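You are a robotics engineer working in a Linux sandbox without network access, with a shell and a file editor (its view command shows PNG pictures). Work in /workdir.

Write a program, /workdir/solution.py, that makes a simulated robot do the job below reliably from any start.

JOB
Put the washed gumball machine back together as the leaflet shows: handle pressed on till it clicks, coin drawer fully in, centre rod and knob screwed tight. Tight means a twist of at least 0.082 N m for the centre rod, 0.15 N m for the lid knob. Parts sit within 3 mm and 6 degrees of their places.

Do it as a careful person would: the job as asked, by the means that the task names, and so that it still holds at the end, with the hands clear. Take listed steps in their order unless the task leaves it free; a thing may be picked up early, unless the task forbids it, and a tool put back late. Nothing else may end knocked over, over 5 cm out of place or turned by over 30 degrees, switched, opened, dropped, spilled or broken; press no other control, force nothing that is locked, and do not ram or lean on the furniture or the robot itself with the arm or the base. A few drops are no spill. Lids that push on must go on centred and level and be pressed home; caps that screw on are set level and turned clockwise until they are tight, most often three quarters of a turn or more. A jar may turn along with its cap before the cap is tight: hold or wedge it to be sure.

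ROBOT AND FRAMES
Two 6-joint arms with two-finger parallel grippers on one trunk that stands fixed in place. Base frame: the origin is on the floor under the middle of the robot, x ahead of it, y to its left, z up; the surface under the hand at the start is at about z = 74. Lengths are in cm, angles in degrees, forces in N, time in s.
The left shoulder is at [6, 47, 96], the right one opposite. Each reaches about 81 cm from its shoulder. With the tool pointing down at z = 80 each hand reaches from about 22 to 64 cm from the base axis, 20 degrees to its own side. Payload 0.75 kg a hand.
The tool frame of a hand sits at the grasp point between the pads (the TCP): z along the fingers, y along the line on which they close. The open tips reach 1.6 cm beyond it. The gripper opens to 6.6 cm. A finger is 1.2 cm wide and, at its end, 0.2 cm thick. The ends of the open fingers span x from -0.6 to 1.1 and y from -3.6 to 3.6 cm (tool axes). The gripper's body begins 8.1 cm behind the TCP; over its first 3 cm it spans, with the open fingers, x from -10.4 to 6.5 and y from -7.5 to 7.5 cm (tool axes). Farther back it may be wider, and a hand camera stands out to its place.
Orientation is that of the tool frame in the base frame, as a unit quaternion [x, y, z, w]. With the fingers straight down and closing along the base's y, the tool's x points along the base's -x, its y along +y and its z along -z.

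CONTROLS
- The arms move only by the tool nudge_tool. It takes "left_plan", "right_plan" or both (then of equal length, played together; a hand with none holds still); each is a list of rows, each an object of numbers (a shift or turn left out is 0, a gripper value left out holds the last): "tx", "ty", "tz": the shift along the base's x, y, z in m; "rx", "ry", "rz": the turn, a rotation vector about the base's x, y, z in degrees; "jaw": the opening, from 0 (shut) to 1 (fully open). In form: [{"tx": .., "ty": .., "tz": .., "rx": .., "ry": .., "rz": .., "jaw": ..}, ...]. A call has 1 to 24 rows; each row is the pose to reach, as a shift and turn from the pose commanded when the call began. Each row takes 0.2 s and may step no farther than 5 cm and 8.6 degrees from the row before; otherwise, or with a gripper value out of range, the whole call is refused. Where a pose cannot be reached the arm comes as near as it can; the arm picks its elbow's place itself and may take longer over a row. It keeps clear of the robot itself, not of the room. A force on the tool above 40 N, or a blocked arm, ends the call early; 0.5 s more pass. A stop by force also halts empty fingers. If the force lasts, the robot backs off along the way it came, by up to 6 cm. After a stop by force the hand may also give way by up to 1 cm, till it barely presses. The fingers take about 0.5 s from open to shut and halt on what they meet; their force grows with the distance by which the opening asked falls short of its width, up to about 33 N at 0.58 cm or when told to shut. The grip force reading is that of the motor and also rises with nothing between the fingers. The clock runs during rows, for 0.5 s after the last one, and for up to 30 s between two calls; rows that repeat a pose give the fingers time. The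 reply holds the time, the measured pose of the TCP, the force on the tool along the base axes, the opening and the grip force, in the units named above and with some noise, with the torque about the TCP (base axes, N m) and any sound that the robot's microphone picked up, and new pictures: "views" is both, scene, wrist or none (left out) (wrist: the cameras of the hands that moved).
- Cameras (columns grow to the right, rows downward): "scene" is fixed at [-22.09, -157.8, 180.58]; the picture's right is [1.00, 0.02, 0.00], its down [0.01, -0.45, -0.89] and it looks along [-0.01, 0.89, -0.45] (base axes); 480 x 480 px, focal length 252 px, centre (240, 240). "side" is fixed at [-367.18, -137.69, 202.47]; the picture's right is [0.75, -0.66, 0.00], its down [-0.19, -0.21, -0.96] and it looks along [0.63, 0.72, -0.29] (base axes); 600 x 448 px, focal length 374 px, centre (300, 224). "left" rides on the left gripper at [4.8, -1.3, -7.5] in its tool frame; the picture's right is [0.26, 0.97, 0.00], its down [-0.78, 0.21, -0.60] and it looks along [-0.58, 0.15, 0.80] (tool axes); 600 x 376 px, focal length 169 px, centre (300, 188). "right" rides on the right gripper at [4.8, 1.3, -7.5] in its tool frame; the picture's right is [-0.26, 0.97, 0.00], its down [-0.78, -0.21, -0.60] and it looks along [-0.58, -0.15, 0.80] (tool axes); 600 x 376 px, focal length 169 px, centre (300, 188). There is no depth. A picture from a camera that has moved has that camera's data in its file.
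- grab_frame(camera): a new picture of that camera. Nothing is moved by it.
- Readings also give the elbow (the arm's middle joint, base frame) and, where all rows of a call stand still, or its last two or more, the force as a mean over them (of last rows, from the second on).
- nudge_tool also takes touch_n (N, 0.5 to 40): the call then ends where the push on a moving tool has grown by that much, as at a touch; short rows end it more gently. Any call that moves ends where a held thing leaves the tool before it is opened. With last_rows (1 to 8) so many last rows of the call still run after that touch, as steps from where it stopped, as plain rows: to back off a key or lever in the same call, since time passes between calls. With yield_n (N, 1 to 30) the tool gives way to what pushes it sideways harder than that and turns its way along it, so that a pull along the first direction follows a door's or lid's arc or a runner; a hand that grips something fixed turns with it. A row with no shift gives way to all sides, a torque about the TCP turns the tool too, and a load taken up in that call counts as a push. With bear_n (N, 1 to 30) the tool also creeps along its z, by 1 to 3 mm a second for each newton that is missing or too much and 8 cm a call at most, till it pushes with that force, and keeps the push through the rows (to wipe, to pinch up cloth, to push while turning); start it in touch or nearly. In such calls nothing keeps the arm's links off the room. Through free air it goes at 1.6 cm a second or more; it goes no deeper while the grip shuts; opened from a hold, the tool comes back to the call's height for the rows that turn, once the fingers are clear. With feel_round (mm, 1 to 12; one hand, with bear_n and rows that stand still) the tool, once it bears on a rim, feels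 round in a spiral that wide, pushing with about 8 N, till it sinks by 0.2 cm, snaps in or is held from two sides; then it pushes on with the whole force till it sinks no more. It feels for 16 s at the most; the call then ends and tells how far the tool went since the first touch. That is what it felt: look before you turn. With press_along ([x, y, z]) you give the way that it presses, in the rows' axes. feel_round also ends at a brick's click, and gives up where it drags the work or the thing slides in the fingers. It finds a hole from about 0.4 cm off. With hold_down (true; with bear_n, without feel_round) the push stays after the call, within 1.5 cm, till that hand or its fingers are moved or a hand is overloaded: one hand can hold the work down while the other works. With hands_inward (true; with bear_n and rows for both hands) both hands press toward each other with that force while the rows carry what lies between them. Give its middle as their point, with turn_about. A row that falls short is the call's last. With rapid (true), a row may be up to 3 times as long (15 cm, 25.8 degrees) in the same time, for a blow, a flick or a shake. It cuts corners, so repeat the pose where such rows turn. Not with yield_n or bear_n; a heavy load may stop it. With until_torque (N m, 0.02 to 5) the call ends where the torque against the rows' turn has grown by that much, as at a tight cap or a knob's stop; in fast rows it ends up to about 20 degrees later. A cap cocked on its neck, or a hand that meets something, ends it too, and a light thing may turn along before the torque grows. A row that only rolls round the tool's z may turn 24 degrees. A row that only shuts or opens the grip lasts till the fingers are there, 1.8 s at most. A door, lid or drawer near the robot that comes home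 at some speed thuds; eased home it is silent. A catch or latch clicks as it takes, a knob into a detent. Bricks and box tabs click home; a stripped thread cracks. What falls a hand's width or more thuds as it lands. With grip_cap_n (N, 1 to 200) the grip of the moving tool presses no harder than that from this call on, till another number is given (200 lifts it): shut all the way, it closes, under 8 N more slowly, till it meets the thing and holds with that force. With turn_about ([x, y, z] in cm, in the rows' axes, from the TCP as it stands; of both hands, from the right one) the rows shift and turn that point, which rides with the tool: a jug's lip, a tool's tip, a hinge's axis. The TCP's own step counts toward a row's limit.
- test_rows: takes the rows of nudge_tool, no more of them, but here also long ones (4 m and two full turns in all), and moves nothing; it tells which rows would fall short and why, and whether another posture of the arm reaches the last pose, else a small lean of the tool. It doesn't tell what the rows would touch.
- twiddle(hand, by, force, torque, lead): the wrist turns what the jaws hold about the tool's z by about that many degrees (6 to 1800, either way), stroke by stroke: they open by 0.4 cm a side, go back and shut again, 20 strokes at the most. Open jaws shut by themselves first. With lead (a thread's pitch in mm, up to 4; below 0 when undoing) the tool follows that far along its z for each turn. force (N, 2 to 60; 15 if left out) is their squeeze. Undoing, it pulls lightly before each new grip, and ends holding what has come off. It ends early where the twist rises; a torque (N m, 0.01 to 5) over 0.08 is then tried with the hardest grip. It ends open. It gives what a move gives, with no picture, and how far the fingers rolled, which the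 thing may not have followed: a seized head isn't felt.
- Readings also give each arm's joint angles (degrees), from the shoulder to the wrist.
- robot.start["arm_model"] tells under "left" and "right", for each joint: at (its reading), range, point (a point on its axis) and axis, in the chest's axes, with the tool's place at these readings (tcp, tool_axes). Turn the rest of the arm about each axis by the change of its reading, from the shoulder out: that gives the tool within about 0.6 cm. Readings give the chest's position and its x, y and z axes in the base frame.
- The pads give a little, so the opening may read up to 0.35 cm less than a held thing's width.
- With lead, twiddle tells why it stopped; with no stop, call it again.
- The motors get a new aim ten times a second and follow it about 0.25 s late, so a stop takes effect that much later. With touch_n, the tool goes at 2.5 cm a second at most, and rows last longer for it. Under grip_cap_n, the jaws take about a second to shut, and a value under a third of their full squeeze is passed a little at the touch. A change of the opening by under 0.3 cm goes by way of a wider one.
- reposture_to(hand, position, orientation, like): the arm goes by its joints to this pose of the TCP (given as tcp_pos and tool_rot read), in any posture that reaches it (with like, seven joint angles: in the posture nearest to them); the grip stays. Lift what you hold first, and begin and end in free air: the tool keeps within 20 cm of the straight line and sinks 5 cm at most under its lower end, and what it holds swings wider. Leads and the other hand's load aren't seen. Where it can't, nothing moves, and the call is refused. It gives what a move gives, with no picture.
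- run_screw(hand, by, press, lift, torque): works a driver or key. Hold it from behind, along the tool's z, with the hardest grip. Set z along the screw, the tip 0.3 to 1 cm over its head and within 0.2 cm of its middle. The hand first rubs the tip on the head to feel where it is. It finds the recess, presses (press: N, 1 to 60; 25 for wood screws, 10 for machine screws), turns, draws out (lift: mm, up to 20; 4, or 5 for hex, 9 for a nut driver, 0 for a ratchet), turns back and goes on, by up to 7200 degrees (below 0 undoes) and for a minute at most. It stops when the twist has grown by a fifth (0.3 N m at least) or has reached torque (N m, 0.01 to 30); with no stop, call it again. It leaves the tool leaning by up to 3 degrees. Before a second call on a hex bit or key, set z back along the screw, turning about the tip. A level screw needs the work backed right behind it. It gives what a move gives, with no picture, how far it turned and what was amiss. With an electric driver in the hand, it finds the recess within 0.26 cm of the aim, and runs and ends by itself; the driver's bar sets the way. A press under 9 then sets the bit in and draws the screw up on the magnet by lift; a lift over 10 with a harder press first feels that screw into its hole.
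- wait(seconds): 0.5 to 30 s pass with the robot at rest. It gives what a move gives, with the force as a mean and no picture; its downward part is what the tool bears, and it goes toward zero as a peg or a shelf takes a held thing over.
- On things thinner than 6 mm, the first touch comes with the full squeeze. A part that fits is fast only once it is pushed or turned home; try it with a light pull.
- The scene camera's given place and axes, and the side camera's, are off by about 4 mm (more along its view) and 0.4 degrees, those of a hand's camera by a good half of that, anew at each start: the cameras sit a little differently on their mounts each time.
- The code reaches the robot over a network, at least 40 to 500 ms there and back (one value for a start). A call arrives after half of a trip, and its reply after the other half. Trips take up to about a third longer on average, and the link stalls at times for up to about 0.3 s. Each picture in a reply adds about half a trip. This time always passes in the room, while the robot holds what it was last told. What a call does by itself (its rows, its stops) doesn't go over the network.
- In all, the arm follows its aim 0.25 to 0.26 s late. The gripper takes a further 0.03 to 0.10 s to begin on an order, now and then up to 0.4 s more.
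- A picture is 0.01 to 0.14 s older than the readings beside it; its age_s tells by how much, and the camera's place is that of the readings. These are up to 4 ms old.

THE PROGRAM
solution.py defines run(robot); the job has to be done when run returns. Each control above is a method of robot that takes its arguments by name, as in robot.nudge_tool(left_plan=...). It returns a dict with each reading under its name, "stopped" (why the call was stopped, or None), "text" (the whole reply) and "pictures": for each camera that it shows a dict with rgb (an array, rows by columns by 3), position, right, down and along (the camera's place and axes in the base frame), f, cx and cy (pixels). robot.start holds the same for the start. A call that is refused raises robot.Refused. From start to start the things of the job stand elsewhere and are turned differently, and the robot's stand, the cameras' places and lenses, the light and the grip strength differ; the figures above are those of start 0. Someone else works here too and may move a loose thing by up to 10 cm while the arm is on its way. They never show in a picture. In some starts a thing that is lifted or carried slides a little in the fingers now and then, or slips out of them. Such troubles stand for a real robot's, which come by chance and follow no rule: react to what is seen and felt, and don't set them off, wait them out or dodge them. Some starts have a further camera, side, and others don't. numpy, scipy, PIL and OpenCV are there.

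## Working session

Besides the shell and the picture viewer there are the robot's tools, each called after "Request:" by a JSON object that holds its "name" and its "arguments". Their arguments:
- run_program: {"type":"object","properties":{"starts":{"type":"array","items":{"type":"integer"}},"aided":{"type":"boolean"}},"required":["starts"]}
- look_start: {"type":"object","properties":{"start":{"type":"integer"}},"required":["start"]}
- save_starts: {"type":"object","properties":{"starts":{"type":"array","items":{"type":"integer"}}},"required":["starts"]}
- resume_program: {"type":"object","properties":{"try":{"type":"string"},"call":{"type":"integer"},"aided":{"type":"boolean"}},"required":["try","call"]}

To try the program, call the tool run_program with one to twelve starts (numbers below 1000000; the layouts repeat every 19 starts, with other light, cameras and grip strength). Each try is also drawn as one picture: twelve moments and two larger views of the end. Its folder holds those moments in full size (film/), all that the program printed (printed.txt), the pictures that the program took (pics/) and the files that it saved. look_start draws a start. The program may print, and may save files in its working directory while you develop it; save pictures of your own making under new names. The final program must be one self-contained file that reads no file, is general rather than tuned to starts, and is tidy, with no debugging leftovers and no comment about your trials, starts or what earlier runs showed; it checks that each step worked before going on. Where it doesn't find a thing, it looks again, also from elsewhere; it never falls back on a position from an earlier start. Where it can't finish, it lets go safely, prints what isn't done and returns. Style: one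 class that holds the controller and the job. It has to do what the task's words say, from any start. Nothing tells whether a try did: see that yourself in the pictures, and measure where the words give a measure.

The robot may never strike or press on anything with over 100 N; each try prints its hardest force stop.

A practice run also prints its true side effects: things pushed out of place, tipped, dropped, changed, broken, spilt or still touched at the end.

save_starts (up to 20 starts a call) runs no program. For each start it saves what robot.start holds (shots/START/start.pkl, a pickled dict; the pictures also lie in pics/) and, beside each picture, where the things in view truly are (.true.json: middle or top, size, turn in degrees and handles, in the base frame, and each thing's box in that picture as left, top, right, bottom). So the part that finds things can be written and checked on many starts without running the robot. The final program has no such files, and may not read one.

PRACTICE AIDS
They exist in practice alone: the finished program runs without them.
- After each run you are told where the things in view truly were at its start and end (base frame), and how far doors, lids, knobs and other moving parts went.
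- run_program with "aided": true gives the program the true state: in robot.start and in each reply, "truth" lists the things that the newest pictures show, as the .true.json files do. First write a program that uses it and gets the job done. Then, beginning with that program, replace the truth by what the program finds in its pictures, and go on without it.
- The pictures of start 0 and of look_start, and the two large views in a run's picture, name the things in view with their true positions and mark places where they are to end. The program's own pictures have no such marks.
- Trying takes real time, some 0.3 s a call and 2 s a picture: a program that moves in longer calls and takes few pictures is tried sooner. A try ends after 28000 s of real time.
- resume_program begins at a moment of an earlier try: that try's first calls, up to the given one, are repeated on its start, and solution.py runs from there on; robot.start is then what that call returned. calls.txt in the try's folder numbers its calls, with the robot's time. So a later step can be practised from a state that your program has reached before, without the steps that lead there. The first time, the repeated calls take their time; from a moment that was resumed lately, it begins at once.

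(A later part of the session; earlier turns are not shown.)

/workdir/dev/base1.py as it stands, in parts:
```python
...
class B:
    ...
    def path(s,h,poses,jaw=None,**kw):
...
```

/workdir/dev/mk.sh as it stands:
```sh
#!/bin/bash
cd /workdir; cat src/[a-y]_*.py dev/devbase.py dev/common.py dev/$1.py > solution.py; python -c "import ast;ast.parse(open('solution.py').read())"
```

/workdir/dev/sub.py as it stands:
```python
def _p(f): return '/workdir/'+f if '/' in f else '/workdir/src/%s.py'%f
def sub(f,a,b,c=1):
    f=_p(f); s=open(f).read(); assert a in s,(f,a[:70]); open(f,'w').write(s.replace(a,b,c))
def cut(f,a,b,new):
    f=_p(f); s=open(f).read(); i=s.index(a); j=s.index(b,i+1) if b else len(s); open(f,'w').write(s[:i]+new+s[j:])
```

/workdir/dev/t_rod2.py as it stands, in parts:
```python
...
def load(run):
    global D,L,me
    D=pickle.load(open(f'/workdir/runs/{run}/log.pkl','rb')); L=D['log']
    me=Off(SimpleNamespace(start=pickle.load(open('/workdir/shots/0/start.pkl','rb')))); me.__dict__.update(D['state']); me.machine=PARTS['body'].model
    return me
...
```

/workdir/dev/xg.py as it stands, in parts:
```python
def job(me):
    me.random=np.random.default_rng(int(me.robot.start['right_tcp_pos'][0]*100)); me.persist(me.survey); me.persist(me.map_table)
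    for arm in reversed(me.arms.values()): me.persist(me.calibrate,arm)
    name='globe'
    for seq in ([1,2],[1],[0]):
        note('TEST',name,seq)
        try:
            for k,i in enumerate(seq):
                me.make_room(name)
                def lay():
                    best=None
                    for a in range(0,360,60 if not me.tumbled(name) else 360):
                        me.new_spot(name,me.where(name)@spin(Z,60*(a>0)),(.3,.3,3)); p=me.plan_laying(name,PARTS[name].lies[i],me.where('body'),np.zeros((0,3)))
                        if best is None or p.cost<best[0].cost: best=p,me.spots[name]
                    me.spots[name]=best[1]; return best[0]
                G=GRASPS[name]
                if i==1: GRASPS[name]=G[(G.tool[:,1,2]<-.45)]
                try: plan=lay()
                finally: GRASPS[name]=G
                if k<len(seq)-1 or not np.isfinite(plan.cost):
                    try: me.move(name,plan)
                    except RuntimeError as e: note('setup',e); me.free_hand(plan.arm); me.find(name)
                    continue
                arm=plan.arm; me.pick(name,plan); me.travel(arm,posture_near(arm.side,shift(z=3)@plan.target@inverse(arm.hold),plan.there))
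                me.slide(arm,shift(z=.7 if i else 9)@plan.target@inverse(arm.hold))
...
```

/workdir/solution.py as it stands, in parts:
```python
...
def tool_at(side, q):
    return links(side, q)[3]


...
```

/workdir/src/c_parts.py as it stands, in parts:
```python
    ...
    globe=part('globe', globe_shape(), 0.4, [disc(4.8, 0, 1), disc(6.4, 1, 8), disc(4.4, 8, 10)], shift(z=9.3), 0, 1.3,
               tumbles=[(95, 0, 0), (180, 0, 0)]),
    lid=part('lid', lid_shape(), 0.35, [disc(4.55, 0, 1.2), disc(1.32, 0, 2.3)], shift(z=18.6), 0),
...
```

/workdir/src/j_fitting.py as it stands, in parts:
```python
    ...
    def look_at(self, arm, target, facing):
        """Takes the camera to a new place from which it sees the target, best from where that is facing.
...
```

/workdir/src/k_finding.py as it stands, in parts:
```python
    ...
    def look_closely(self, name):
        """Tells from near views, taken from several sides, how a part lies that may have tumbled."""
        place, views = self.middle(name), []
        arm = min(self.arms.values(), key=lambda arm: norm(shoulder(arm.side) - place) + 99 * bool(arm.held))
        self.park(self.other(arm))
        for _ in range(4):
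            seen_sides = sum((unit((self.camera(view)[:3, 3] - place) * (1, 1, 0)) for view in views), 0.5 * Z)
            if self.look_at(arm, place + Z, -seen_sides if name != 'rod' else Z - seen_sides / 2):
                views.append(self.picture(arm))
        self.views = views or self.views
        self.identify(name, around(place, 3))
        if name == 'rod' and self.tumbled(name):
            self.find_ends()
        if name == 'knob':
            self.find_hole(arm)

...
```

```bash
cd /workdir; export OMP_NUM_THREADS=1; python - <<'E'
exec(open('/workdir/dev/sub.py').read())
sub('c_parts',"tumbles=[(95, 0, 0), (180, 0, 0)]","tumbles=[(88, 0, 0), (104, 0, 0), (122, 0, 0), (180, 0, 0)]")
E
sed -i 's/for seq in (\[1,2\],\[1\],\[0\])/for seq in ([1,4],[2],[0])/; s/if i==1: GRASPS/if i in (1,2): GRASPS/' dev/xg.py; dev/mk.sh xg; grep -v -E "head pan|   fit |offset|examine|FIND|found" runs/042_start15/printed.txt | cut -c1-170 | grep -n -B6 -A4 -i "stop" | head -90; sed -n 366,502p src/g_core.py
```

```text
    # ------------------------------------------------------------ keeping clear

    def obstacles(self, skip=(), close=None, body=None):
        """Poses and blocks of the table, the robot's stand, what stands behind the parts, and the parts.
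        With close, the fingers' ends may come near the table and the parts so named; body puts the machine elsewhere."""
        blocks = [(shift(z=self.estimate[36]), solid(200, 200, (-50, 0)), close is not None and 'close'),
                  (np.eye(4), solid((-30, 19), 67, (0, 84)), None), (self.backdrop, solid((0, 60), 100, 60), None)]
        blocks += [(pose(shoulder(side)), disc(8, -15, 6), 'base') for side in SIDES] + [(np.eye(4), block, None) for block in self.unknown]
        blocks += [(pose(self.where(name)[:3, 3]), disc(PARTS[name].reach + 7, 0, 2 * PARTS[name].solids[0].half[2]), None)
                   for name in self.lost if name in self.spots]
        machine = ['body'] + self.fitted if body is not None else []
        return blocks + [(body @ PARTS[name].seat if name in machine else self.where(name), block, name in (close or ()) and 'close')
                         for name in self.lying() + self.fitted if name not in (*skip, *self.ignored) for block in PARTS[name].solids]

    def balls(self, arm, gap=None):
        """Balls that cover the hand and what it holds, in the tool's frame."""
        balls = hand_balls(arm.side, arm.gap if gap is None else gap)
        return np.r_[balls, balls_at(arm.held, arm.hold)] if arm.held else balls

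    def clearance(self, arm, q, balls, obstacles, alone=False):
        """For each posture, the middles of the arm's balls and how far each is from touching anything."""
        middles, radii = arm_balls(arm.side, q, balls)
        room = np.full(middles.shape[:-1], 30.0)
        low, high = middles.reshape(-1, 3).min(0), middles.reshape(-1, 3).max(0)
        for place, block, kind in obstacles:
            middle = carry(place, block.middle)
            if norm(middle - np.clip(middle, low, high)) < norm(block.half) + 9:
                own = slice(6 * (kind == 'close'), len(balls) if kind == 'base' else None)
                room[..., own] = np.minimum(room[..., own], distance_to(block, carry(inverse(place), middles[..., own, :])))
        if not alone:
            other = self.other(arm)
            theirs, sizes = arm_balls(other.side, self.angles(other), self.balls(other))
            near = norm(theirs - np.clip(theirs, low, high)) < 16
            if near.any():
                room = np.minimum(room, (norm(middles[..., None, :] - theirs[near]) - sizes[near]).min(-1) - 1)
        return middles, room - radii

    def route(self, arm, goal, balls, care=1.0):
        """Corners of a free path through joint space, found in a road map whose roads are checked as needed."""
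        start, obstacles = self.angles(arm), self.obstacles()
        ends, end_room = self.clearance(arm, np.array([start, goal]), balls, obstacles)
        margin = care * np.where(balls_are_fine(balls), 1.8, 2.5)
        lean = angle_between(tool_at(arm.side, np.array([start, goal]))[:, :3, :3] @ arm.hold[:3, 2], Z).max() if arm.held else 0

        def free(q):
            middles, room = self.clearance(arm, q, balls, obstacles)
            needed = np.minimum(margin, (end_room - 0.15 / care + 0.15 * care * norm(middles[:, None] - ends)).min(1))
            upright = arm.held not in TOP_HEAVY or angle_between(tool_at(arm.side, q)[:, :3, :3] @ arm.hold[:3, 2], Z) < lean + 15 / care
            return (room >= needed).all(1) & upright

        def righted(tool):
            if arm.held in TOP_HEAVY and lean < 20:
                top = tool[:3, :3] @ arm.hold[:3, 2]
                tool[:3, :3] = turn(unit(np.cross(top, Z) + 1e-9) * angle_between(top, Z)) @ tool[:3, :3]
            return tool

        tools = tool_at(arm.side, np.array([start, goal]))
        nodes = [start, goal]
        for part, up, back in product(np.linspace(0, 1, 4 if care == 1 else 7), (0, 3, 7, 12, 18, 26), (0, 7, 15)):
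            q = start + part * (goal - start)
            tool = righted(pose(tools[0, :3, 3] + part * (tools[1, :3, 3] - tools[0, :3, 3]), tool_at(arm.side, q)[:3, :3]))
            tool[:3, 3] += up * Z + back * unit((shoulder(arm.side) - tool[:3, 3]) * (1, 1, 0))
            nodes.append(posture_near(arm.side, tool, q))
        for end, back, up in product((0, 1), (2, 5, 9), (0, 3, 8)):
            nodes.append(posture_near(arm.side, shift(z=up) @ tools[end] @ shift(z=-back), nodes[end]))
        for part in self.random.random(120):
            q = start + part * (goal - start) + self.random.normal((0, -15, 0, 0, 0, 0), (15, 15, 20, 25, 25, 30))
            nodes.append(posture_near(arm.side, righted(tool_at(arm.side, q)), q))
        nodes = np.r_[nodes[:2], [q for q in nodes[2:] if leeway(q) > 1] or np.zeros((0, 6))]
        nodes = nodes[free(nodes) | (np.arange(len(nodes)) < 2)]
        roads = norm((nodes[:, None] - nodes) * (1, 1, 0.8, 0.4, 0.5, 0.3)) + 6 + 25 * (np.outer(nodes[:, 4], nodes[:, 4]) < 0)
        checked = set()
        for _ in range(400):
            way, before = [1], dijkstra(roads, indices=0, return_predecessors=True)[1]
            if before[1] < 0:
                break
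            while way[-1]:
                way.append(before[way[-1]])
            for a, b in zip(way, way[1:]):
                if (a, b) not in checked:
                    corners, count = road(nodes[a], nodes[b]), int(roads[a, b] / 1.5) + 2
                    if not free(np.concatenate(np.linspace(corners[:-1], corners[1:], count)[1:-1])).all():
                        roads[a, b] = roads[b, a] = 0
                        break
                    checked.add((a, b))
            else:
                return np.concatenate([road(nodes[a], nodes[b]) for a, b in zip(way, way[1:])])[::-1]
        if care > 0.4:
            return self.route(arm, goal, balls, care * 0.6)
        raise RuntimeError('no free way for the %s arm' % arm.side)

    def travel(self, arm, goal, gap=None):
        """Takes the arm to a posture by a free path."""
        for _ in range(3):
            corners = self.route(arm, goal, self.balls(arm, max(arm.gap, gap or 0)))
            flips = np.flatnonzero(corners[1:, 4] * corners[:-1, 4] < 0) + 1
            for k, leg in enumerate(np.split(corners, flips)):
                if k:
                    self.reposture(arm, leg[0])
                if len(leg) > 1 and not self.follow(arm, self.paced(arm, np.r_[[self.angles(arm)], leg[1:]], 2.5 if arm.held else 3.5), gap):
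                    break
            if np.abs(self.angles(arm) - goal).max() < 8:
                return
        raise RuntimeError('the %s arm did not get where it was sent' % arm.side)

    def reposture(self, arm, q):
        """Goes by the joints, which passes the straight wrist and leaves the aim exactly known."""
        aim = self.readings_for(arm, q)
        aim += self.slack(arm, aim)
        tool = tool_at(arm.side, aim)
        try:
            self.command('reposture_to', arm, hand=arm.side, position=tool[:3, 3].tolist(),
                         orientation=Rotation.from_matrix(tool[:3, :3]).as_quat().tolist(), like=np.insert(aim, 2, 0).tolist())
        except self.robot.Refused:
            raise RuntimeError('the %s arm cannot change its posture' % arm.side) from None
        if not self.reply['stopped']:
            arm.aim, arm.aim_known = aim, True

    def park(self, arm):
        if np.abs(self.angles(arm) - PARKED).max() > 8:
            self.travel(arm, PARKED)

    def effort(self, arm, q):
        """Cost of a posture: the way there, and lack of room for the joints."""
        return (0.02 * norm((q - self.angles(arm)) * (1, 1, 1, 0.6, 0.6, 0.5)) + 3 * np.exp(-np.maximum(leeway(q), 0) / 8)
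                + 3 * (q[..., 4] < 0) + 0.00015 * q[..., 3] ** 2)

    def viewpoints(self, arm, target, distances, slopes, azimuths=np.arange(0, 360, 30), margin=2.0):
        """Postures from which the camera has the target in the free part of its picture, and their lines of sight."""
        distance, slope, azimuth, roll = grid(distances, slopes, azimuths, np.arange(0, 360, 30))
        camera = pose(target) @ spin(Z, azimuth) @ spin(Y, 90 + np.array(slope)) @ spin(Z, roll) @ shift(z=-distance)
        tools = camera @ spin(X, -24) @ inverse(self.mount(arm))
        q = postures(arm.side, tools)[0]
        good = np.flatnonzero((leeway(q) > 4) & (tools[:, 2, 2] < -0.2))
        if len(good):
            good = good[self.clearance(arm, q[good], self.balls(arm), self.obstacles())[1].min(1) > margin]
        return q[good], camera[good, :3, 3]
```

```bash
cd /workdir; ls runs/042_start15; grep -v -E "head pan|   fit |offset|examine" runs/042_start15/printed.txt | cut -c1-200 | tail -70; cat dev/devbase.py
```

```text
calls.txt
film
film.png
log.pkl
notes.txt
pics
printed.txt
solution.py
T272 the globe is not where it was


# ======== development only
import pickle, sys, time, traceback
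np.set_printoptions(precision=2, suppress=True, linewidth=220)
NAMES={'gumball machine body':'body','coin drawer':'drawer','gumball chute':'chute','coin plate':'plate','turning handle':'handle','dispensing wheel':'wheel','baffle plate':'baffle','centre rod':'rod','globe ring':'ring','gumball globe':'globe','globe lid':'lid','lid knob':'knob','rod rest':'rest','leaflet':'leaflet'}
_LOG=[]; _REC=[]; _WR=[]; _OUT=[]; _DEV=SimpleNamespace(me=None,calls=0,truth={},pics=0)
def note(*a):
    me=_DEV.me
    _OUT.append('[%d c%d p%d] '%(me.reply['time_s'] if me and hasattr(me,'reply') else 0,_DEV.calls,_DEV.pics)+' '.join(('%.2f'%x if isinstance(x,(float,np.floating)) else str(x)) for x in a))
def true_pose(t):
    n=NAMES.get(t['name'],t['name'])
    return pose((t['centre'][0],t['centre'][1],t['foot_top_z'][0]))@spin(Z,t['yaw'])@shift(0,.4*(n=='body'))
class Spy:
    def __init__(s,robot): s.r=robot; s.start=robot.start; s.Refused=robot.Refused; s.keep(robot.start)
    def keep(s,r):
        for t in r.get('truth') or []: _DEV.truth[NAMES.get(t['name'],t['name'])]=t
        _DEV.now={NAMES.get(t['name'],t['name']):t for t in r.get('truth') or []}
    def __getattr__(s,k):
        def f(*a,**kw):
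            _DEV.calls+=1
            r=getattr(s.r,k)(*a,**kw)
            if k=='grab_frame':
                s.keep(r); _DEV.pics+=1; _DEV.rgb=r['pictures'][kw['camera']]
            extra=[l for l in r['text'].split('\n') if l and not l.startswith(('time_s','left_','right_','chest','left joints','right joints','truth','stops so far','head pan'))]
            if k!='grab_frame' and (extra or r['stopped']): note('  <%s>'%k,(' / '.join(extra) or r['stopped']).replace('(the readings are from after the stop)','')[:300])
            return r
        return f
_fit=fit
def fit(view,model,expected,doubt,blockers=NO_FACES):
    if sys._getframe(1).f_code.co_name=='examine': return _fit(view,model,expected,doubt,blockers)
    t=time.process_time(); f=_fit(view,model,expected,doubt,blockers)
    me=_DEV.me; name=next((k for k,p in PARTS.items() if p.model is model),'machine' if model is getattr(me,'machine',None) else 'other')
    if hasattr(view,'entry'):
        view.entry['fits'].append(dict(name=name,fitted=list(me.fitted),expected=expected,doubt=doubt,seen=f.seen,score=f.worth,worth=f.worth,evidence=f.evidence,blockers=blockers.astype('f2'),uv=edges_in(view,model,f.seen,blockers).uv.astype('f4'),knowledge=f.knowledge))
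    note('   fit',name,'pic',getattr(view,'number',-1),'score',f.worth,'weight',f.weight,'share',f.share,'off',step_between(expected,f.seen),'sd',np.sqrt(np.diag(doubt)).round(1))
    return f
class Dev(Assembler):
    def __init__(self,robot):
        _DEV.me=self; super().__init__(robot)
    def picture(self,arm):
        view=super().picture(arm); view.number=len(_LOG)
        view.entry=dict(side=arm.side,rgb=cv2.imencode('.png',_DEV.rgb['rgb'])[1],f=view.focal,centre=view.centre,read=view.read,gap=arm.gap,mount=self.mount(arm),camera=self.camera(view),truth=_DEV.now,fits=[],held=arm.held,hold=getattr(arm,'hold',None),call=_DEV.calls,lead=arm.aim-arm.read)
        _LOG.append(view.entry); return view
    def learn_friction(self,arm,way,shortfall,distance):
        _REC.append(dict(side=arm.side,way=way,short=shortfall,dist=distance,read=arm.read,fr=arm.friction.copy(),g=gravity_loads(arm.side,arm.read),held=arm.held)); super().learn_friction(arm,way,shortfall,distance)
    def send(self,arm,*a,**k):
        ok=super().send(arm,*a,**k); _WR.append(dict(side=arm.side,rows=np.array(a[0],'f4'),aim=arm.aim,read=arm.read,known=arm.aim_known,F=self.reply[arm.side+'_contact_force'],M=self.reply[arm.side+'_moment'],held=arm.held,ok=ok,call=_DEV.calls)); return ok
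    def offset(self,job,point=(0,0,0)):
        o=super().offset(job,point)
        if sys._getframe(1).f_code.co_name=='<genexpr>' and getattr(self,'_last',0)==_DEV.pics: return o
        self._last=_DEV.pics; note('     offset',sys._getframe(1).f_code.co_name,o,rotvec(inverse(job.body)@self.tool(job.arm)@job.arm.hold@inverse(job.seat)).round(1),(np.array(self.reply[job.arm.side+'_contact_force'])@job.body[:3,:3]).round(0)); return o
    def report(self,trouble):
        tb=traceback.extract_tb(trouble.__traceback__); note('TROUBLE',trouble,' < '.join('%s'%f.name for f in tb[::-1][:5])); print('T%d'%self.reply['time_s'],trouble)
    def roll(self,arm,angle,*a,**k):
        b=arm.read[5]; r=super().roll(arm,angle,*a,**k)
        if sys._getframe(1).f_code.co_name=='screw': note('    roll',angle,k,r,abs(arm.read[5]-b),'gap',arm.gap,'m',-np.array(self.reply[arm.side+'_moment'])@self.tool(arm)[:3,2])
        return r
    def stroke(self,arm):
        a=arm.read[5]; r=super().stroke(arm); note('    stroke',r,abs(arm.read[5]-a),'z',self.tool(arm)[2,3]-self.estimate[36],'gap',arm.gap); return r
    def move(self,name,plan):
        note('MOVE',name,plan.cost,getattr(plan,'target',np.eye(4))[:2,3],'up',getattr(plan,'target',np.eye(4))[2,:3]); super().move(name,plan); self.tell(name)
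    def drag(self,plan):
        e=plan.way[-1]; note('DRAG',plan.arm.side,e[:2,3],heading(e),plan.cost); super().drag(plan); note('  now',self.where('body')[:2,3],heading(self.where('body'))); self.tell('body')
    def take(self,name,plan):
        note('  take',name,plan.arm.side,'lean',plan.grasp.lean,'cost',getattr(plan,'cost',0)); super().take(name,plan); note('    gap',plan.arm.gap,'of',plan.grasp.width)
    def fetch(self,name):
        job=super().fetch(name); note('  fetched',name,'hold',step_between(inverse(job.grasp.tool)@spin(Z,job.grasp.about),job.arm.hold)); return job
    def inspect(self,arm,name,*a):
        r=super().inspect(arm,name,*a); note('  inspected',name,r); trel(name); return r
    def find(self,name):
        note('FIND',name); super().find(name); note('  found',self.where(name)[:3,3],heading(self.where(name))); self.tell(name)
    def identify(self,name,within):
        c=time.process_time(); r=super().identify(name,within); t=_DEV.truth.get(name)
        if name in self.touched and name not in self.lost:
            note('  identify',name,r,'lie',[k for k,l in enumerate(PARTS[name].lies) if np.array_equal(l,self.spots[name].lie)],self.middle(name)[:2],self.estimate[self.spots[name].at[2]],'views',[getattr(v,'number',0) for v in self.views],'cpu',time.process_time()-c)
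        elif name in self.spots and t and name not in self.lost:
            d=step_between(true_pose(t),self.where(name)); a=abs(wrap(d[5],PARTS[name].period)) if PARTS[name].period and name!='rod' else 0
            if norm(d[:2])>2.5 or a>10 or not r: note('  identify',name,r,d)
        else: note('  identify',name,r)
        return r
    def examine(self,name,place,lies):
        r=super().examine(name,place,lies)
        if name in self.touched: note('     examine',place[:2],'worth',r.worth,'ev',r.evidence,'lie',[k for k,l in enumerate(PARTS[name].lies) if l is r.lie],r.angle)
        return r
    def lose(self,name,why):
        note('  gaps',[a.gap for a in self.arms.values()]); super().lose(name,why)
    def stir(self,*a):
        note('    stir'); super().stir(*a)
    def install(self,name,*a):
        note('INSTALL',name); super().install(name,*a); note('DONE',name)
    def from_truth(self):
        for n,t in _DEV.truth.items():
            if n in PARTS and n not in self.spots: self.new_spot(n,true_pose(t),(.5,.5,4),lie=shift(z=.9*(n=='rod')))
    def tell(self,*names):
        for n in names:
            t=_DEV.now.get(n)
            if t: note('   truth',n,t['centre'],'yaw',t['yaw'],'tilt',t['tilt'],t['foot_top_z'])
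def checkpoint(label,**extra):
    me=_DEV.me; note('CHECKPOINT',label,'call',_DEV.calls)
    pickle.dump((_DEV.calls,_DEV.truth,{k:v for k,v in me.__dict__.items() if k not in('robot','reply') and not callable(v)},extra),open('cp_%s.pkl'%label,'wb'))
def restore(robot,path):
    import glob
    me=Dev.__new__(Dev); _DEV.me=me; _DEV.calls,_DEV.truth,state,_DEV.extra=pickle.load(open(glob.glob('/workdir/runs/'+path+'.pkl')[0],'rb')); me.__dict__.update(state); me.robot=Spy(robot)
    if 'right_tcp_pos' in robot.start: me.take_readings(robot.start)
    else: me.take_readings(me.robot.wait(seconds=.5))
    return me
def dev_run(robot,job,resume=None):
    t0=time.time(); me=None
    try:
        me=restore(robot,resume) if resume else Dev(Spy(robot)); job(me)
    except Exception: note('EXC',' < '.join('%s:%d'%(f.name,f.lineno) for f in traceback.extract_tb(sys.exc_info()[2])[::-1]),repr(sys.exc_info()[1])); print('EXC',repr(sys.exc_info()[1]))
    note('real',time.time()-t0,'cpu',time.process_time())
    open('notes.txt','w').write('\n'.join(_OUT)+'\n')
    pickle.dump(dict(log=_LOG,rec=_REC,wr=_WR,state=me and {k:v for k,v in me.__dict__.items() if k not in('robot','machine','reply','survey','views') and not callable(v)}),open('log.pkl','wb'))
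def area(me):
    P=np.array([me.where(n)[:2,3] for n in me.spots]); a,b=P.min(0)-5,P.max(0)+5; a[0]=min(a[0],24); me.work_area=np.array([a,(b[0]-8,a[1]),(b[0]-8,b[1]),(a[0],b[1])],np.float32)
def true_backdrop(t): return shift(t['centre'][0]-7,0,74)@spin(Y,25)
```

```bash
cd /workdir; grep -v -E "head pan|   fit |offset|examine" runs/042_start15/notes.txt | cut -c1-220 | tail -48; grep -n "def look_at" -A16 src/*.py
```

```text
[222 c70 p23]    truth globe [35.2, -50.5, 80.2] yaw 14.00 tilt 100 [70.9, 89.6]
[222 c70 p23] MOVE globe inf [45.55 -2.52] up [ 0.  0. -1.]
[222 c70 p23] setup the globe is out of reach
[229 c73 p23] FIND globe
[233 c75 p24]   identify globe True lie [1] [ 35.02 -49.97] 7.95 views [23] cpu 3.58
[246 c79 p25]   <nudge_tool> stopped in row 6 (right hand): the force on the tool passed its limit at 46 N ; the commanded pose is now the measured one
[249 c81 p25]   <nudge_tool> stopped in row 6 (right hand): the force on the tool passed its limit at 43 N ; the commanded pose is now the measured one
[252 c83 p25]   <nudge_tool> stopped in row 5 (right hand): the force on the tool passed its limit at 50 N ; the commanded pose is now the measured one
[253 c83 p25] setup the right arm did not get where it was sent
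[262 c88 p25] MOVE globe 1.87 [ 32.82 -46.16] up [0. 0. 1.]
[262 c88 p25]   take globe right lean 20.00 cost 1.87
[272 c91 p26]   gaps [2.53, 0.0]
[272 c91 p26] TROUBLE the globe is not where it was lose < lose < sight < take < take
[278 c94 p26] FIND globe
[283 c96 p27]   identify globe False
[290 c98 p28]   identify globe False lie [1] [ 44. -42.] -33.18 views [26, 27] cpu 10.80
[305 c100 p29]   identify globe False lie [0] [ 46.5 -38.3] -0.48 views [26, 27, 28] cpu 6.71
[314 c102 p30]   identify globe False lie [0] [ 46.44 -38.3 ] -1.03 views [26, 27, 28, 29] cpu 3.95
[340 c112 p34]   identify globe True lie [0] [ 46.17 -38.35] -0.67 views [30, 31, 32, 33] cpu 6.56
[340 c112 p34]   found [ 46.17 -38.35  73.78] -0.67
[340 c112 p34]    truth globe [46.6, -38.3, 79.0] yaw -85.00 tilt 0 [74.0, 84.0]
[340 c112 p34] END globe
[340 c112 p34]    truth globe [46.6, -38.3, 79.0] yaw -85.00 tilt 0 [74.0, 84.0]
[340 c112 p34] TEST globe [1]
[340 c112 p34]   take globe right lean 30.00 cost 3.37
[382 c121 p36]     gap 0.51 of 0.30
[398 c127 p37]   gaps [2.44, 0.0]
[398 c127 p37] setup the globe slipped out of the fingers
[405 c131 p37] FIND globe
[410 c133 p38]   identify globe True lie [1] [ 33.48 -44.71] -6.63 views [37] cpu 7.58
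[444 c143 p42]   identify globe True lie [1] [ 33.72 -44.75] -7.93 views [38, 39, 40, 41] cpu 5.98
[444 c143 p42]   found [ 34.36 -39.85  80.39] -7.93
[444 c143 p42]    truth globe [34.2, -45.3, 80.1] yaw -15.00 tilt 100 [70.5, 89.7]
[444 c143 p42] MOVE globe 1.61 [ 35.05 -47.98] up [0. 0. 1.]
[444 c143 p42]   take globe right lean 10.00 cost 1.61
[469 c152 p44]     gap 0.40 of 0.30
[492 c163 p47]    truth globe [35.6, -47.9, 79.0] yaw -64.00 tilt 0 [74.0, 84.0]
[492 c163 p47] END globe
[492 c163 p47]    truth globe [35.6, -47.9, 79.0] yaw -64.00 tilt 0 [74.0, 84.0]
[492 c163 p47] TEST globe [0]
[492 c163 p47]   take globe right lean 10.00 cost 0.85
[507 c165 p48] setup something has been moved
[515 c169 p48] FIND plate
[518 c171 p49]   found [ 37.84 -30.96  73.83] 66.69
[518 c171 p49]    truth plate [38.0, -30.8, 74.8] yaw 67.00 tilt 0 [74.0, 75.7]
[518 c171 p49] END globe
[518 c171 p49]    truth globe [35.6, -47.9, 79.0] yaw -64.00 tilt 0 [74.0, 84.0]
[518 c171 p49] real 555.76 cpu 175.51
src/j_fitting.py:252:    def look_at(self, arm, target, facing):
src/j_fitting.py-253-        """Takes the camera to a new place from which it sees the target, best from where that is facing.
src/j_fitting.py-254-        Tells whether there is such a place."""
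src/j_fitting.py-255-        q, eyes = self.viewpoints(arm, target, [15, 19, 24], [30, 45, 60, 75])
src/j_fitting.py-256-        if len(q):
src/j_fitting.py-257-            sight, now = unit(eyes - target), unit(carry(self.tool(arm), arm.mount[:3, 3]) - target)
src/j_fitting.py-258-            cost = self.effort(arm, q) + 0.15 * norm(eyes - target) + 4 * (angle_between(sight, now) < 25) - 3 * sight @ facing
src/j_fitting.py-259-            self.travel(arm, q[cost.argmin()], OPEN)
src/j_fitting.py-260-        return len(q) > 0
src/j_fitting.py-261-
src/j_fitting.py-262-    def install(self, name, following):
src/j_fitting.py-263-        """Takes a part from where it lies to its place in the machine, which is first placed to suit it and those following."""
src/j_fitting.py-264-        if name in self.fitted:
src/j_fitting.py-265-            return
src/j_fitting.py-266-        if name in (*SIDE_PARTS, 'wheel') and not self.in_machine(name):
src/j_fitting.py-267-            self.bring_body([name, *following])
src/j_fitting.py-268-        self.under_way = name
```

```bash
cd /workdir; export OMP_NUM_THREADS=1; cat dev/t_rod2.py | head -20; cat dev/off.py | head -20; sed -n 76,86p runs/042_start15/calls.txt | cut -c1-300; python - <<'E'
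import sys,pickle
sys.path.insert(0,'/workdir')
import solution as S
from solution import *
import __main__
for k in dir(S): setattr(__main__,k,getattr(S,k)) if not k.startswith('__') else 0
d=pickle.load(open('/workdir/runs/042_start15/log.pkl','rb'))
for w in d['wr']:
    if 74<=w['call']<=88:
        T=tool_at(w['side'],w['read'])
        print(w['call'],w['ok'],'read',w['read'],'aim',w['aim'],'tcp',T[:3,3],'z',T[:3,2],'F',w['F'],w['M'],len(w['rows']))
E
```

```text
exec(open('/workdir/dev/off.py').read())
def load(run):
    global D,L,me
    D=pickle.load(open(f'/workdir/runs/{run}/log.pkl','rb')); L=D['log']
    me=Off(SimpleNamespace(start=pickle.load(open('/workdir/shots/0/start.pkl','rb')))); me.__dict__.update(D['state']); me.machine=PARTS['body'].model
    return me
def view(i):
    e=L[i]; arm=me.arms[e['side']]; arm.read=e['read']
    v=me.view_of(arm,dict(f=e['f'],cx=e['centre'][0]+.5,cy=e['centre'][1]+.5,rgb=cv2.imdecode(e['rgb'],1))); v.mask=finger_mask(v,e['mount'],e['gap']); v.cam=e['camera']; return v
if __name__=='__main__':
  ims=[]
  for run,ids,c in(('033_start1',(104,105),(63.3,-17)),('033_start1',(111,112),(63.3,-17)),('033_start4',(102,103),(38.7,-7.2)),('033_start2',(98,99),(53,-20))):
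    me=load(run); me.views=[view(i) for i in ids]; me.lost={'rod'}
    print(run,[(p[:2].round(1),round(float(l),2)) for p,l in me.likely_places('rod',around(np.array(c),18))])
    for v in me.views:
        t,w=me.from_above(v,.6,'rod'); i,j=np.nonzero(around(np.array(c),18)); s=np.s_[i.min():i.max(),j.min():j.max()]
        im=np.clip(128+t[s]*(250,1500,1500),0,255)*(w[s]>0.01)[...,None]; ims.append(cv2.resize(im.astype('u1'),(300,300),interpolation=0))
  sheet(ims,'/tmp/a.png',4,1,False)
# offline stand-in: the program's state with the logged survey pictures
import sys,time,pickle,glob
exec(compile(''.join(open(f).read() for f in sorted(glob.glob('/workdir/src/[a-y]_*.py'))),'all','exec'))
sys.path.insert(0,'/workdir/dev'); from show import sheet
np.set_printoptions(precision=2, suppress=True, linewidth=220)
NAMES={'gumball machine body':'body','coin drawer':'drawer','gumball chute':'chute','coin plate':'plate','turning handle':'handle','dispensing wheel':'wheel','baffle plate':'baffle','centre rod':'rod','globe ring':'ring','gumball globe':'globe','globe lid':'lid','lid knob':'knob','rod rest':'rest','leaflet':'leaflet'}
def true_pose(t):
    n=NAMES.get(t['name'],t['name'])
    return pose((t['centre'][0],t['centre'][1],t['foot_top_z'][0]))@spin(Z,t['yaw'])@shift(0,.4*(n=='body'))
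class Off(Assembler):
    def find_mount(s,arm,p): pass
def offline(n,count=12,run='02[67]'):
    D=pickle.load(open(glob.glob(f'/workdir/runs/{run}_start{n}/log.pkl')[0],'rb'))
    me=Off(SimpleNamespace(start=pickle.load(open('/workdir/shots/0/start.pkl','rb')))); T={}
    for side,arm in me.arms.items(): arm.mount=D['state']['arms'][side].mount
    for e in D['log'][:count]:
        arm=me.arms[e['side']]; arm.read=e['read']; arm.gap=e['gap']
        v=me.view_of(arm,dict(f=e['f'],cx=e['centre'][0]+.5,cy=e['centre'][1]+.5,rgb=cv2.imdecode(e['rgb'],1)))
        v.mask=finger_mask(v,arm.mount,arm.gap); me.views.append(v); T.update(e['truth'])
    return me,T
76 241.4 s nudge_tool
77 241.5 s grab_frame
78 246.2 s nudge_tool
79 248.0 s nudge_tool
80 249.4 s reposture_to
81 251.2 s nudge_tool
82 252.2 s reposture_to
83 253.8 s nudge_tool
84 255.5 s wait
85 257.1 s reposture_to
86 258.6 s nudge_tool
74 True read [ -0.6    6.5  106.26   5.69  96.72 -79.08] aim [ -0.72   5.65 105.88   5.57  97.01 -79.27] tcp [ 33.21 -45.32  96.23] z [-0.49  0.1  -0.87] F [11.1, -0.2, 2.1] [0.05, 0.32, 0.03] 17
76 True read [-36.77  39.85  97.17  28.64  89.45 -99.99] aim [ -36.58   38.45   96.74   28.99   89.67 -100.1 ] tcp [ 37.01 -58.22  81.18] z [-0.22  0.76 -0.61] F [1.2, -2.6, -2.5] [0.22, 0.19, 0.13] 15
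79 False read [ 20.4   27.8   92.81  -2.47  88.2  -85.06] aim [ 20.4   27.8   92.81  -2.47  88.2  -85.06] tcp [ 39.54 -35.45  87.  ] z [-0.44 -0.21 -0.88] F [0.0, 1.7, 5.1] [-0.1, 0.07, 0.02] 28
81 False read [ 25.32  29.8   93.89 -16.36  90.29 -74.16] aim [ 25.32  29.8   93.89 -16.36  90.29 -74.16] tcp [ 39.43 -37.4   86.55] z [-0.36 -0.48 -0.8 ] F [-1.2, -3.1, 5.2] [-0.19, -0.27, -0.05] 12
83 False read [ 28.52  31.79  94.81 -26.54  91.43 -66.17] aim [ 28.52  31.79  94.81 -26.54  91.43 -66.17] tcp [ 40.04 -38.65  86.43] z [-0.27 -0.66 -0.7 ] F [-1.5, -4.2, 4.8] [-0.17, -0.42, 0.04] 9
86 True read [ 28.56  31.66  94.89 -26.58  91.53 -66.21] aim [ 28.54  30.46  94.48 -26.68  91.68 -66.3 ] tcp [ 40.01 -38.66  86.52] z [-0.27 -0.66 -0.7 ] F [3.2, 1.2, -0.2] [-0.26, 0.21, -0.08] 4
87 True read [ 28.5   31.7   94.83 -26.54  91.58 -66.17] aim [ 28.54  30.46  94.48 -26.68  91.68 -66.3 ] tcp [ 40.02 -38.68  86.52] z [-0.27 -0.66 -0.7 ] F [3.4, 2.7, -0.8] [-0.1, 0.03, 0.0] 3
88 True read [ 29.92  32.18  89.1  -25.81  97.22 -67.36] aim [ 30.06  30.86  88.66 -25.92  97.18 -67.32] tcp [ 40.86 -36.89  88.7 ] z [-0.28 -0.66 -0.7 ] F [-3.6, -2.5, -0.9] [-0.12, 0.0, 0.0] 8
```

```bash
cd /workdir; export OMP_NUM_THREADS=1; python - <<'E'
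exec(open('/workdir/dev/sub.py').read())
sub('j_fitting',"def look_at(self, arm, target, facing):","def look_at(self, arm, target, facing, margin=2.0):")
sub('j_fitting',"[15, 19, 24], [30, 45, 60, 75])","[15, 19, 24], [30, 45, 60, 75], margin=margin)")
sub('k_finding',"-seen_sides if name != 'rod' else Z - seen_sides / 2):","-seen_sides if name != 'rod' else Z - seen_sides / 2, 5 if name == 'globe' else 2):")
E
grep -n "viewpoints(" src/*.py; dev/mk.sh xg; grep -n "def paced" -A50 src/g_core.py | head -90
```

```text
src/g_core.py:493:    def viewpoints(self, arm, target, distances, slopes, azimuths=np.arange(0, 360, 30), margin=2.0):
src/j_fitting.py:255:        q, eyes = self.viewpoints(arm, target, [15, 19, 24], [30, 45, 60, 75], margin=margin)
src/k_finding.py:237:            q = self.viewpoints(arm, carry(self.where('body'), 5 * Z), [19, 24, 32], [35, 50, 65, 80], margin=3)[0]
134:    def paced(self, arm, corners, pace):
135-        """Rows along a line through joint space, at most pace cm apart, that start and end gently."""
136-        part = np.linspace(0, 1, 41)[1:, None]
137-        q = np.concatenate([corners[:1]] + [a + part * (b - a) for a, b in zip(corners, corners[1:])])
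138-        tools = tool_at(arm.side, q)
139-        steps = step_between(tools[:-1], tools[1:])
140-        rows = np.max([norm(steps[:, :3]) / pace, norm(steps[:, 3:]) / min(2 * pace, 6.5),
141-                       np.abs(np.diff(q, axis=0)).max(1) / 8], 0)
142-        rows = np.r_[0, np.cumsum(rows + 1e-9)]
143-        count = int(np.ceil(rows[-1])) + 2 * (rows[-1] > 1.5)
144-        speed = np.minimum(np.minimum(np.arange(1, count + 1), np.arange(count, 0, -1)) / 3, 1)
145-        at = np.cumsum(speed) / speed.sum() * rows[-1]
146-        return np.stack([np.interp(at, rows, joint) for joint in q.T], 1)
147-
148-    def line(self, arm, start, end, q=None):
149-        """Joint angles along a straight line of the tool."""
150-        step = step_between(start, end)
151-        count = int(max(norm(step[:3]) / 2, norm(step[3:]) / 6)) + 2
152-        path = [self.angles(arm) if q is None else q]
153-        for tool in moved(start, np.linspace(0, 1, count)[:, None] * step):
154-            path.append(posture_near(arm.side, tool, path[-1]))
155-        return np.array(path[1:])
156-
157-    def slide(self, arm, tool, pace=1.5, gap=None, free=True, force=(0, 0, 0)):
158-        """Moves the tool along a straight line, and then pushes with the force."""
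159-        path = self.line(arm, self.tool(arm), tool)
160-        if leeway(path).min() < -9:
161-            raise RuntimeError('a short move lies out of reach')
162-        return self.follow(arm, self.paced(arm, path, pace), gap, free, force)
163-
164-    def settle(self, arm, tool, point=PINCH, within=0.05, axes=np.eye(3), tries=7, free=True):
165-        """Corrects the tool's pose till a point of it (tool frame) lies within the given distances along the axes."""
166-        weights = np.eye(6) / 0.7
167-        weights[:3, :3] = tool[:3, :3].T @ axes / within
168-        for _ in range(tries):
169-            q = self.angles(arm)
170-            miss = step_between(tool_at(arm.side, q + np.r_[np.zeros((1, 6)), np.eye(6)]) @ pose(point), tool @ pose(point)) @ weights
171-            if norm(miss[0, :3]) < 1 and norm(miss[0, 3:]) < 1.3:
172-                break
173-            slope, effort = (miss[0] - miss[1:]).T, np.diag([0.1, 0.3, 0.3, 0.3, 0.3, 0.3])
174-            for stiff in (1e4, 0):
175-                step = np.linalg.solve(slope.T @ slope + effort + np.diag([0, stiff, 0, 0, 0, 0]), slope.T @ miss[0])
176-                if norm((miss[0] - slope @ step)[3:]) < 0.9:
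177-                    break
178-            step = np.where(np.abs(step) < 0.025, 0, step)
179-            self.follow(arm, self.paced(arm, np.array([q, q + step]), 0.5), free=free)
180-
181-    def roll(self, arm, angle, turn_limit=23, **options):
182-        """Turns the hand clockwise about its own axis, by the last joint alone."""
183-        return self.send(arm, np.tile(arm.aim + (0, 0, 0, 0, 0, SIDES[arm.side] * angle), (3, 1)), None, turn_limit, **options)
184-
```

Request:
{"name": "run_program", "arguments": {"starts": [0,12,15], "aided": true}}

```text
start 0: the program ran to its end; ended at 272 s after 85 calls; force stops 0; side effects: none; picture: runs/043_start0/film.png
truly, at the start (base frame, cm): gumball machine body middle [43.9, -4.8, 78.5], turned -8.0 degrees; coin drawer middle [36.2, -29.2, 75.3], turned -167.0 degrees; gumball chute middle [62.3, 0.1, 75.7], turned 102.0 degrees; coin plate middle [45.8, -16.7, 74.8], turned -74.0 degrees; dispensing wheel middle [36.5, 14.1, 75.0], turned -152.0 degrees; baffle plate middle [61.0, -30.3, 74.7], turned 98.0 degrees; globe ring middle [58.9, 29.9, 74.8], turned 136.0 degrees; gumball globe middle [55.9, 14.1, 79.0], turned 1.0 degrees; globe lid middle [37.7, 40.3, 75.1], turned 162.0 degrees; turning handle middle [62.7, -18.0, 75.2], turned 129.0 degrees; centre rod middle [47.3, -26.9, 81.9], turned -68.0 degrees; rod rest middle [47.3, -26.9, 75.5], turned -68.0 degrees
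truly, at the end (base frame, cm): gumball machine body middle [43.9, -4.8, 78.5], turned -8.0 degrees; coin drawer middle [36.2, -29.2, 75.3], turned -167.0 degrees; gumball chute middle [62.3, 0.1, 75.7], turned 102.0 degrees; coin plate middle [45.8, -16.7, 74.8], turned -74.0 degrees; dispensing wheel middle [36.5, 14.1, 75.0], turned -152.0 degrees; baffle plate middle [61.0, -30.3, 74.7], turned 98.0 degrees; globe ring middle [58.9, 29.9, 74.8], turned 136.0 degrees; gumball globe middle [39.0, 25.9, 80.1], turned -37.0 degrees; globe lid middle [37.7, 40.3, 75.1], turned 162.0 degrees; turning handle middle [62.7, -18.0, 75.2], turned 129.0 degrees; centre rod middle [47.3, -26.9, 81.9], turned -68.0 degrees; lid knob middle [53.7, -7.2, 74.9], turned 40.0 degrees
EXC AttributeError("'types.SimpleNamespace' object has no attribute 'hold'")

start 12: the program ran to its end; ended at 1641 s after 428 calls; force stops 0; side effects: gum globe is still touched; picture: runs/043_start12/film.png
truly, at the start (base frame, cm): gumball machine body middle [63.7, -18.8, 78.5], turned 71.0 degrees; coin drawer middle [49.2, -54.8, 75.3], turned -15.0 degrees; gumball chute middle [45.8, -45.3, 75.7], turned 13.0 degrees; coin plate middle [45.2, -33.4, 74.8], turned 133.0 degrees; dispensing wheel middle [36.1, -1.0, 75.0], turned -7.0 degrees; globe ring middle [58.7, 23.5, 74.8], turned -169.0 degrees; gumball globe middle [57.3, 4.5, 79.0], turned 20.0 degrees; globe lid middle [34.7, 16.3, 75.1], turned 161.0 degrees; turning handle middle [38.5, -34.3, 75.2], turned -61.0 degrees; centre rod middle [59.3, -34.2, 81.9], turned -69.0 degrees; lid knob middle [31.8, -55.4, 74.9], turned -153.0 degrees; rod rest middle [59.3, -34.2, 75.5], turned -69.0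 degrees
truly, at the end (base frame, cm): gumball machine body middle [63.7, -18.8, 78.5], turned 71.0 degrees; coin drawer middle [49.2, -54.8, 75.3], turned -15.0 degrees; gumball chute middle [45.8, -45.3, 75.7], turned 13.0 degrees; coin plate middle [45.2, -33.4, 74.8], turned 133.0 degrees; dispensing wheel middle [36.1, -1.0, 75.0], turned -7.0 degrees; baffle plate middle [64.5, -59.2, 74.7], turned 138.0 degrees; globe ring middle [58.7, 23.5, 74.8], turned -169.0 degrees; gumball globe middle [23.6, -4.3, 79.1], turned -26.0 degrees; globe lid middle [34.7, 16.3, 75.1], turned 161.0 degrees; turning handle middle [38.5, -34.3, 75.2], turned -61.0 degrees; centre rod middle [59.3, -34.2, 81.9], turned -69.0 degrees; lid knob middle [31.8, -55.4, 74.9], turned -153.0 degrees; folded teal t-shirt middle [42.1, 44.0, 77.1], turned -89.0 degrees; folded teal t-shirt middle [42.0, 43.2, 75.0], turned -91.0 degrees; yellow t-shirt middle [66.2, 43.7, 77.3]
T484 the globe is not where it was
T932 the globe is not where it was
T1076 the globe is not where it was
T1173 the globe is not where it was
T1258 the globe is not where it was
T1352 the globe is not where it was
T1472 the globe is not where it was
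T1576 the globe is not where it was
T1640 the globe is not where it was
FAILED globe

start 15: the program ran to its end; ended at 682 s after 235 calls; force stops 5, the hardest at 40 N; side effects: none; picture: runs/043_start15/film.png
truly, at the start (base frame, cm): gumball machine body middle [52.9, -18.4, 78.5], turned -155.0 degrees; coin drawer middle [30.1, -13.0, 75.3], turned -170.0 degrees; gumball chute middle [32.3, -2.3, 75.7], turned -51.0 degrees; coin plate middle [38.7, -31.1, 74.8], turned 74.0 degrees; dispensing wheel middle [44.1, 16.6, 75.0], turned -127.0 degrees; baffle plate middle [53.5, -45.5, 74.7], turned -38.0 degrees; globe ring middle [60.3, 18.7, 74.8], turned -107.0 degrees; gumball globe middle [51.4, -1.0, 79.0], turned 96.0 degrees; globe lid middle [33.5, 30.7, 75.1], turned -164.0 degrees; turning handle middle [32.2, -25.5, 75.2], turned 93.0 degrees; centre rod middle [56.2, -31.0, 81.9], turned -88.0 degrees; lid knob middle [34.5, -20.6, 74.9], turned -96.0 degrees; rod rest middle [56.2, -31.0, 75.5], turned -88.0 degrees
truly, at the end (base frame, cm): gumball machine body middle [60.7, -18.7, 78.5], turned -148.0 degrees; coin drawer middle [30.1, -13.0, 75.3], turned -170.0 degrees; gumball chute middle [32.3, -2.3, 75.7], turned -51.0 degrees; coin plate middle [38.7, -31.1, 74.8], turned 74.0 degrees; dispensing wheel middle [44.1, 16.6, 75.0], turned -127.0 degrees; baffle plate middle [53.5, -45.5, 74.7], turned -38.0 degrees; globe ring middle [60.3, 18.7, 74.8], turned -107.0 degrees; gumball globe middle [33.9, -47.0, 79.0], turned -67.0 degrees; globe lid middle [33.5, 30.7, 75.1], turned -164.0 degrees; turning handle middle [32.2, -25.5, 75.2], turned 93.0 degrees; centre rod middle [56.2, -31.0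, 81.9], turned -88.0 degrees; lid knob middle [34.5, -20.6, 74.9], turned -96.0 degrees; purple tube lolly middle [60.0, -83.1, 78.4], turned -102.0 degrees; rod rest middle [56.2, -31.0, 75.5], turned -88.0 degrees; purple tube lolly middle [60.0, -88.9, 78.4], turned -93.0 degrees; purple tube lolly middle [66.0, -83.1, 78.4], turned -84.0 degrees
T124 the body is not where it was
T170 the left arm did not get where it was sent
```

```bash
cd /workdir; for s in 0 15; do echo == $s; grep -v -E "head pan|   fit |offset|examine" runs/043_start$s/notes.txt | cut -c1-200 | head -42; done
```

```text
== 0
[151 c48 p18] TEST globe [1, 4]
[151 c48 p18] MOVE globe 3.98 [44.54 31.28] up [0.   1.   0.03]
[151 c48 p18]   take globe left lean 30.00 cost 3.98
[193 c58 p20]     gap 0.45 of 0.30
[216 c69 p23]    truth globe [39.3, 26.3, 80.2] yaw -36.00 tilt 96 [72.2, 88.2]
[216 c69 p23] MOVE globe inf [52.09 11.69] up [ 0.  0. -1.]
[216 c69 p23] setup the globe is out of reach
[223 c72 p23] FIND globe
[228 c74 p24]   identify globe True lie [2] [38.42 26.17] -34.09 views [23] cpu 7.36
[258 c84 p28]   identify globe True lie [2] [38.73 25.87] -34.93 views [24, 25, 26, 27] cpu 11.71
[258 c84 p28]   found [41.41 29.79 81.08] -34.93
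[258 c84 p28]    truth globe [39.0, 25.9, 80.1] yaw -37.00 tilt 100 [71.8, 88.4]
[272 c85 p28] EXC lose_hold:1009 < job:2680 < dev_run:2643 AttributeError("'types.SimpleNamespace' object has no attribute 'hold'")
[272 c85 p28] real 357.38 cpu 95.61
== 15
[124 c39 p15]   gaps [0.03, 0.0]
[124 c39 p15] TROUBLE the body is not where it was lose < lose < sight < calibrate < persist
[130 c42 p15] FIND body
[142 c46 p16]   found [ 60.86 -19.07  73.86] -147.75
[142 c46 p16]    truth body [60.7, -18.7, 78.5] yaw -148.00 tilt 0 [74.0, 83.0]
[161 c53 p18]   <nudge_tool> stopped in row 11 (left hand): the force on the tool passed its limit at 40 N ; the commanded pose is now the measured one
[166 c55 p18]   <nudge_tool> stopped in row 8 (left hand): the force on the tool passed its limit at 40 N ; the commanded pose is now the measured one
[169 c57 p18]   <nudge_tool> stopped in row 4 (left hand): the force on the tool passed its limit at 40 N ; the commanded pose is now the measured one
[170 c57 p18] TROUBLE the left arm did not get where it was sent travel < calibrate < persist
[175 c61 p18]   <nudge_tool> stopped in row 3 (left hand): the force on the tool passed its limit at 40 N ; the commanded pose is now the measured one
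[176 c61 p18] FIND body
[189 c66 p19]   identify body False [ 0.11  0.03 -0.13  0.    0.    0.31]
[196 c68 p20]   identify body False [ 0.14  0.01 -0.16  0.    0.    0.17]
[203 c70 p21]   found [ 60.79 -19.12  73.83] -147.76
[203 c70 p21]    truth body [60.7, -18.7, 78.5] yaw -148.00 tilt 0 [74.0, 83.0]
[220 c76 p22]   <nudge_tool> stopped in row 3 (left hand): the force on the tool passed its limit at 40 N ; the commanded pose is now the measured one
[253 c89 p27] TEST globe [1, 4]
[253 c89 p27] MOVE globe 3.87 [ 35.84 -44.41] up [0.   1.   0.03]
[253 c89 p27]   take globe right lean 30.00 cost 3.87
[291 c97 p29]     gap 0.41 of 0.30
[314 c108 p32]    truth globe [37.0, -51.4, 80.1] yaw 11.00 tilt 99 [70.6, 89.7]
[314 c108 p32] MOVE globe inf [46.81 -1.78] up [ 0.  0. -1.]
[314 c108 p32] setup the globe is out of reach
[321 c111 p32] FIND globe
[325 c113 p33]   identify globe True lie [2] [ 37.11 -51.49] 11.60 views [32] cpu 5.96
[356 c123 p37]   identify globe False lie [2] [ 37.09 -51.37] 10.31 views [33, 34, 35, 36] cpu 8.83
[356 c123 p37]   found [ 36.19 -46.71  81.14] 10.31
[356 c123 p37]    truth globe [37.4, -51.2, 80.1] yaw 18.00 tilt 100 [70.5, 89.7]
[366 c124 p37]   gaps [6.54, 2.97]
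[366 c124 p37] setup the globe slipped out of the fingers
[373 c128 p37] FIND globe
[379 c130 p38]   identify globe True lie [2] [ 36.85 -51.43] 11.99 views [37] cpu 11.63
[413 c140 p42]   identify globe False lie [2] [ 37.03 -51.28] 11.18 views [38, 39, 40, 41] cpu 8.98
[413 c140 p42]   found [ 36.06 -46.62  81.15] 11.18
[413 c140 p42]    truth globe [37.4, -51.2, 80.1] yaw 18.00 tilt 100 [70.5, 89.7]
[413 c140 p42] MOVE globe 4.43 [ 33.32 -47.71] up [0. 0. 1.]
[413 c140 p42]   take globe right lean 30.00 cost 4.43
[439 c148 p44]     gap 0.40 of 0.30
[461 c159 p47]    truth globe [33.8, -47.7, 79.0] yaw -102.00 tilt 0 [74.0, 84.0]
[461 c159 p47] END globe
[461 c159 p47]    truth globe [33.8, -47.7, 79.0] yaw -102.00 tilt 0 [74.0, 84.0]
[461 c159 p47] TEST globe [2]
```

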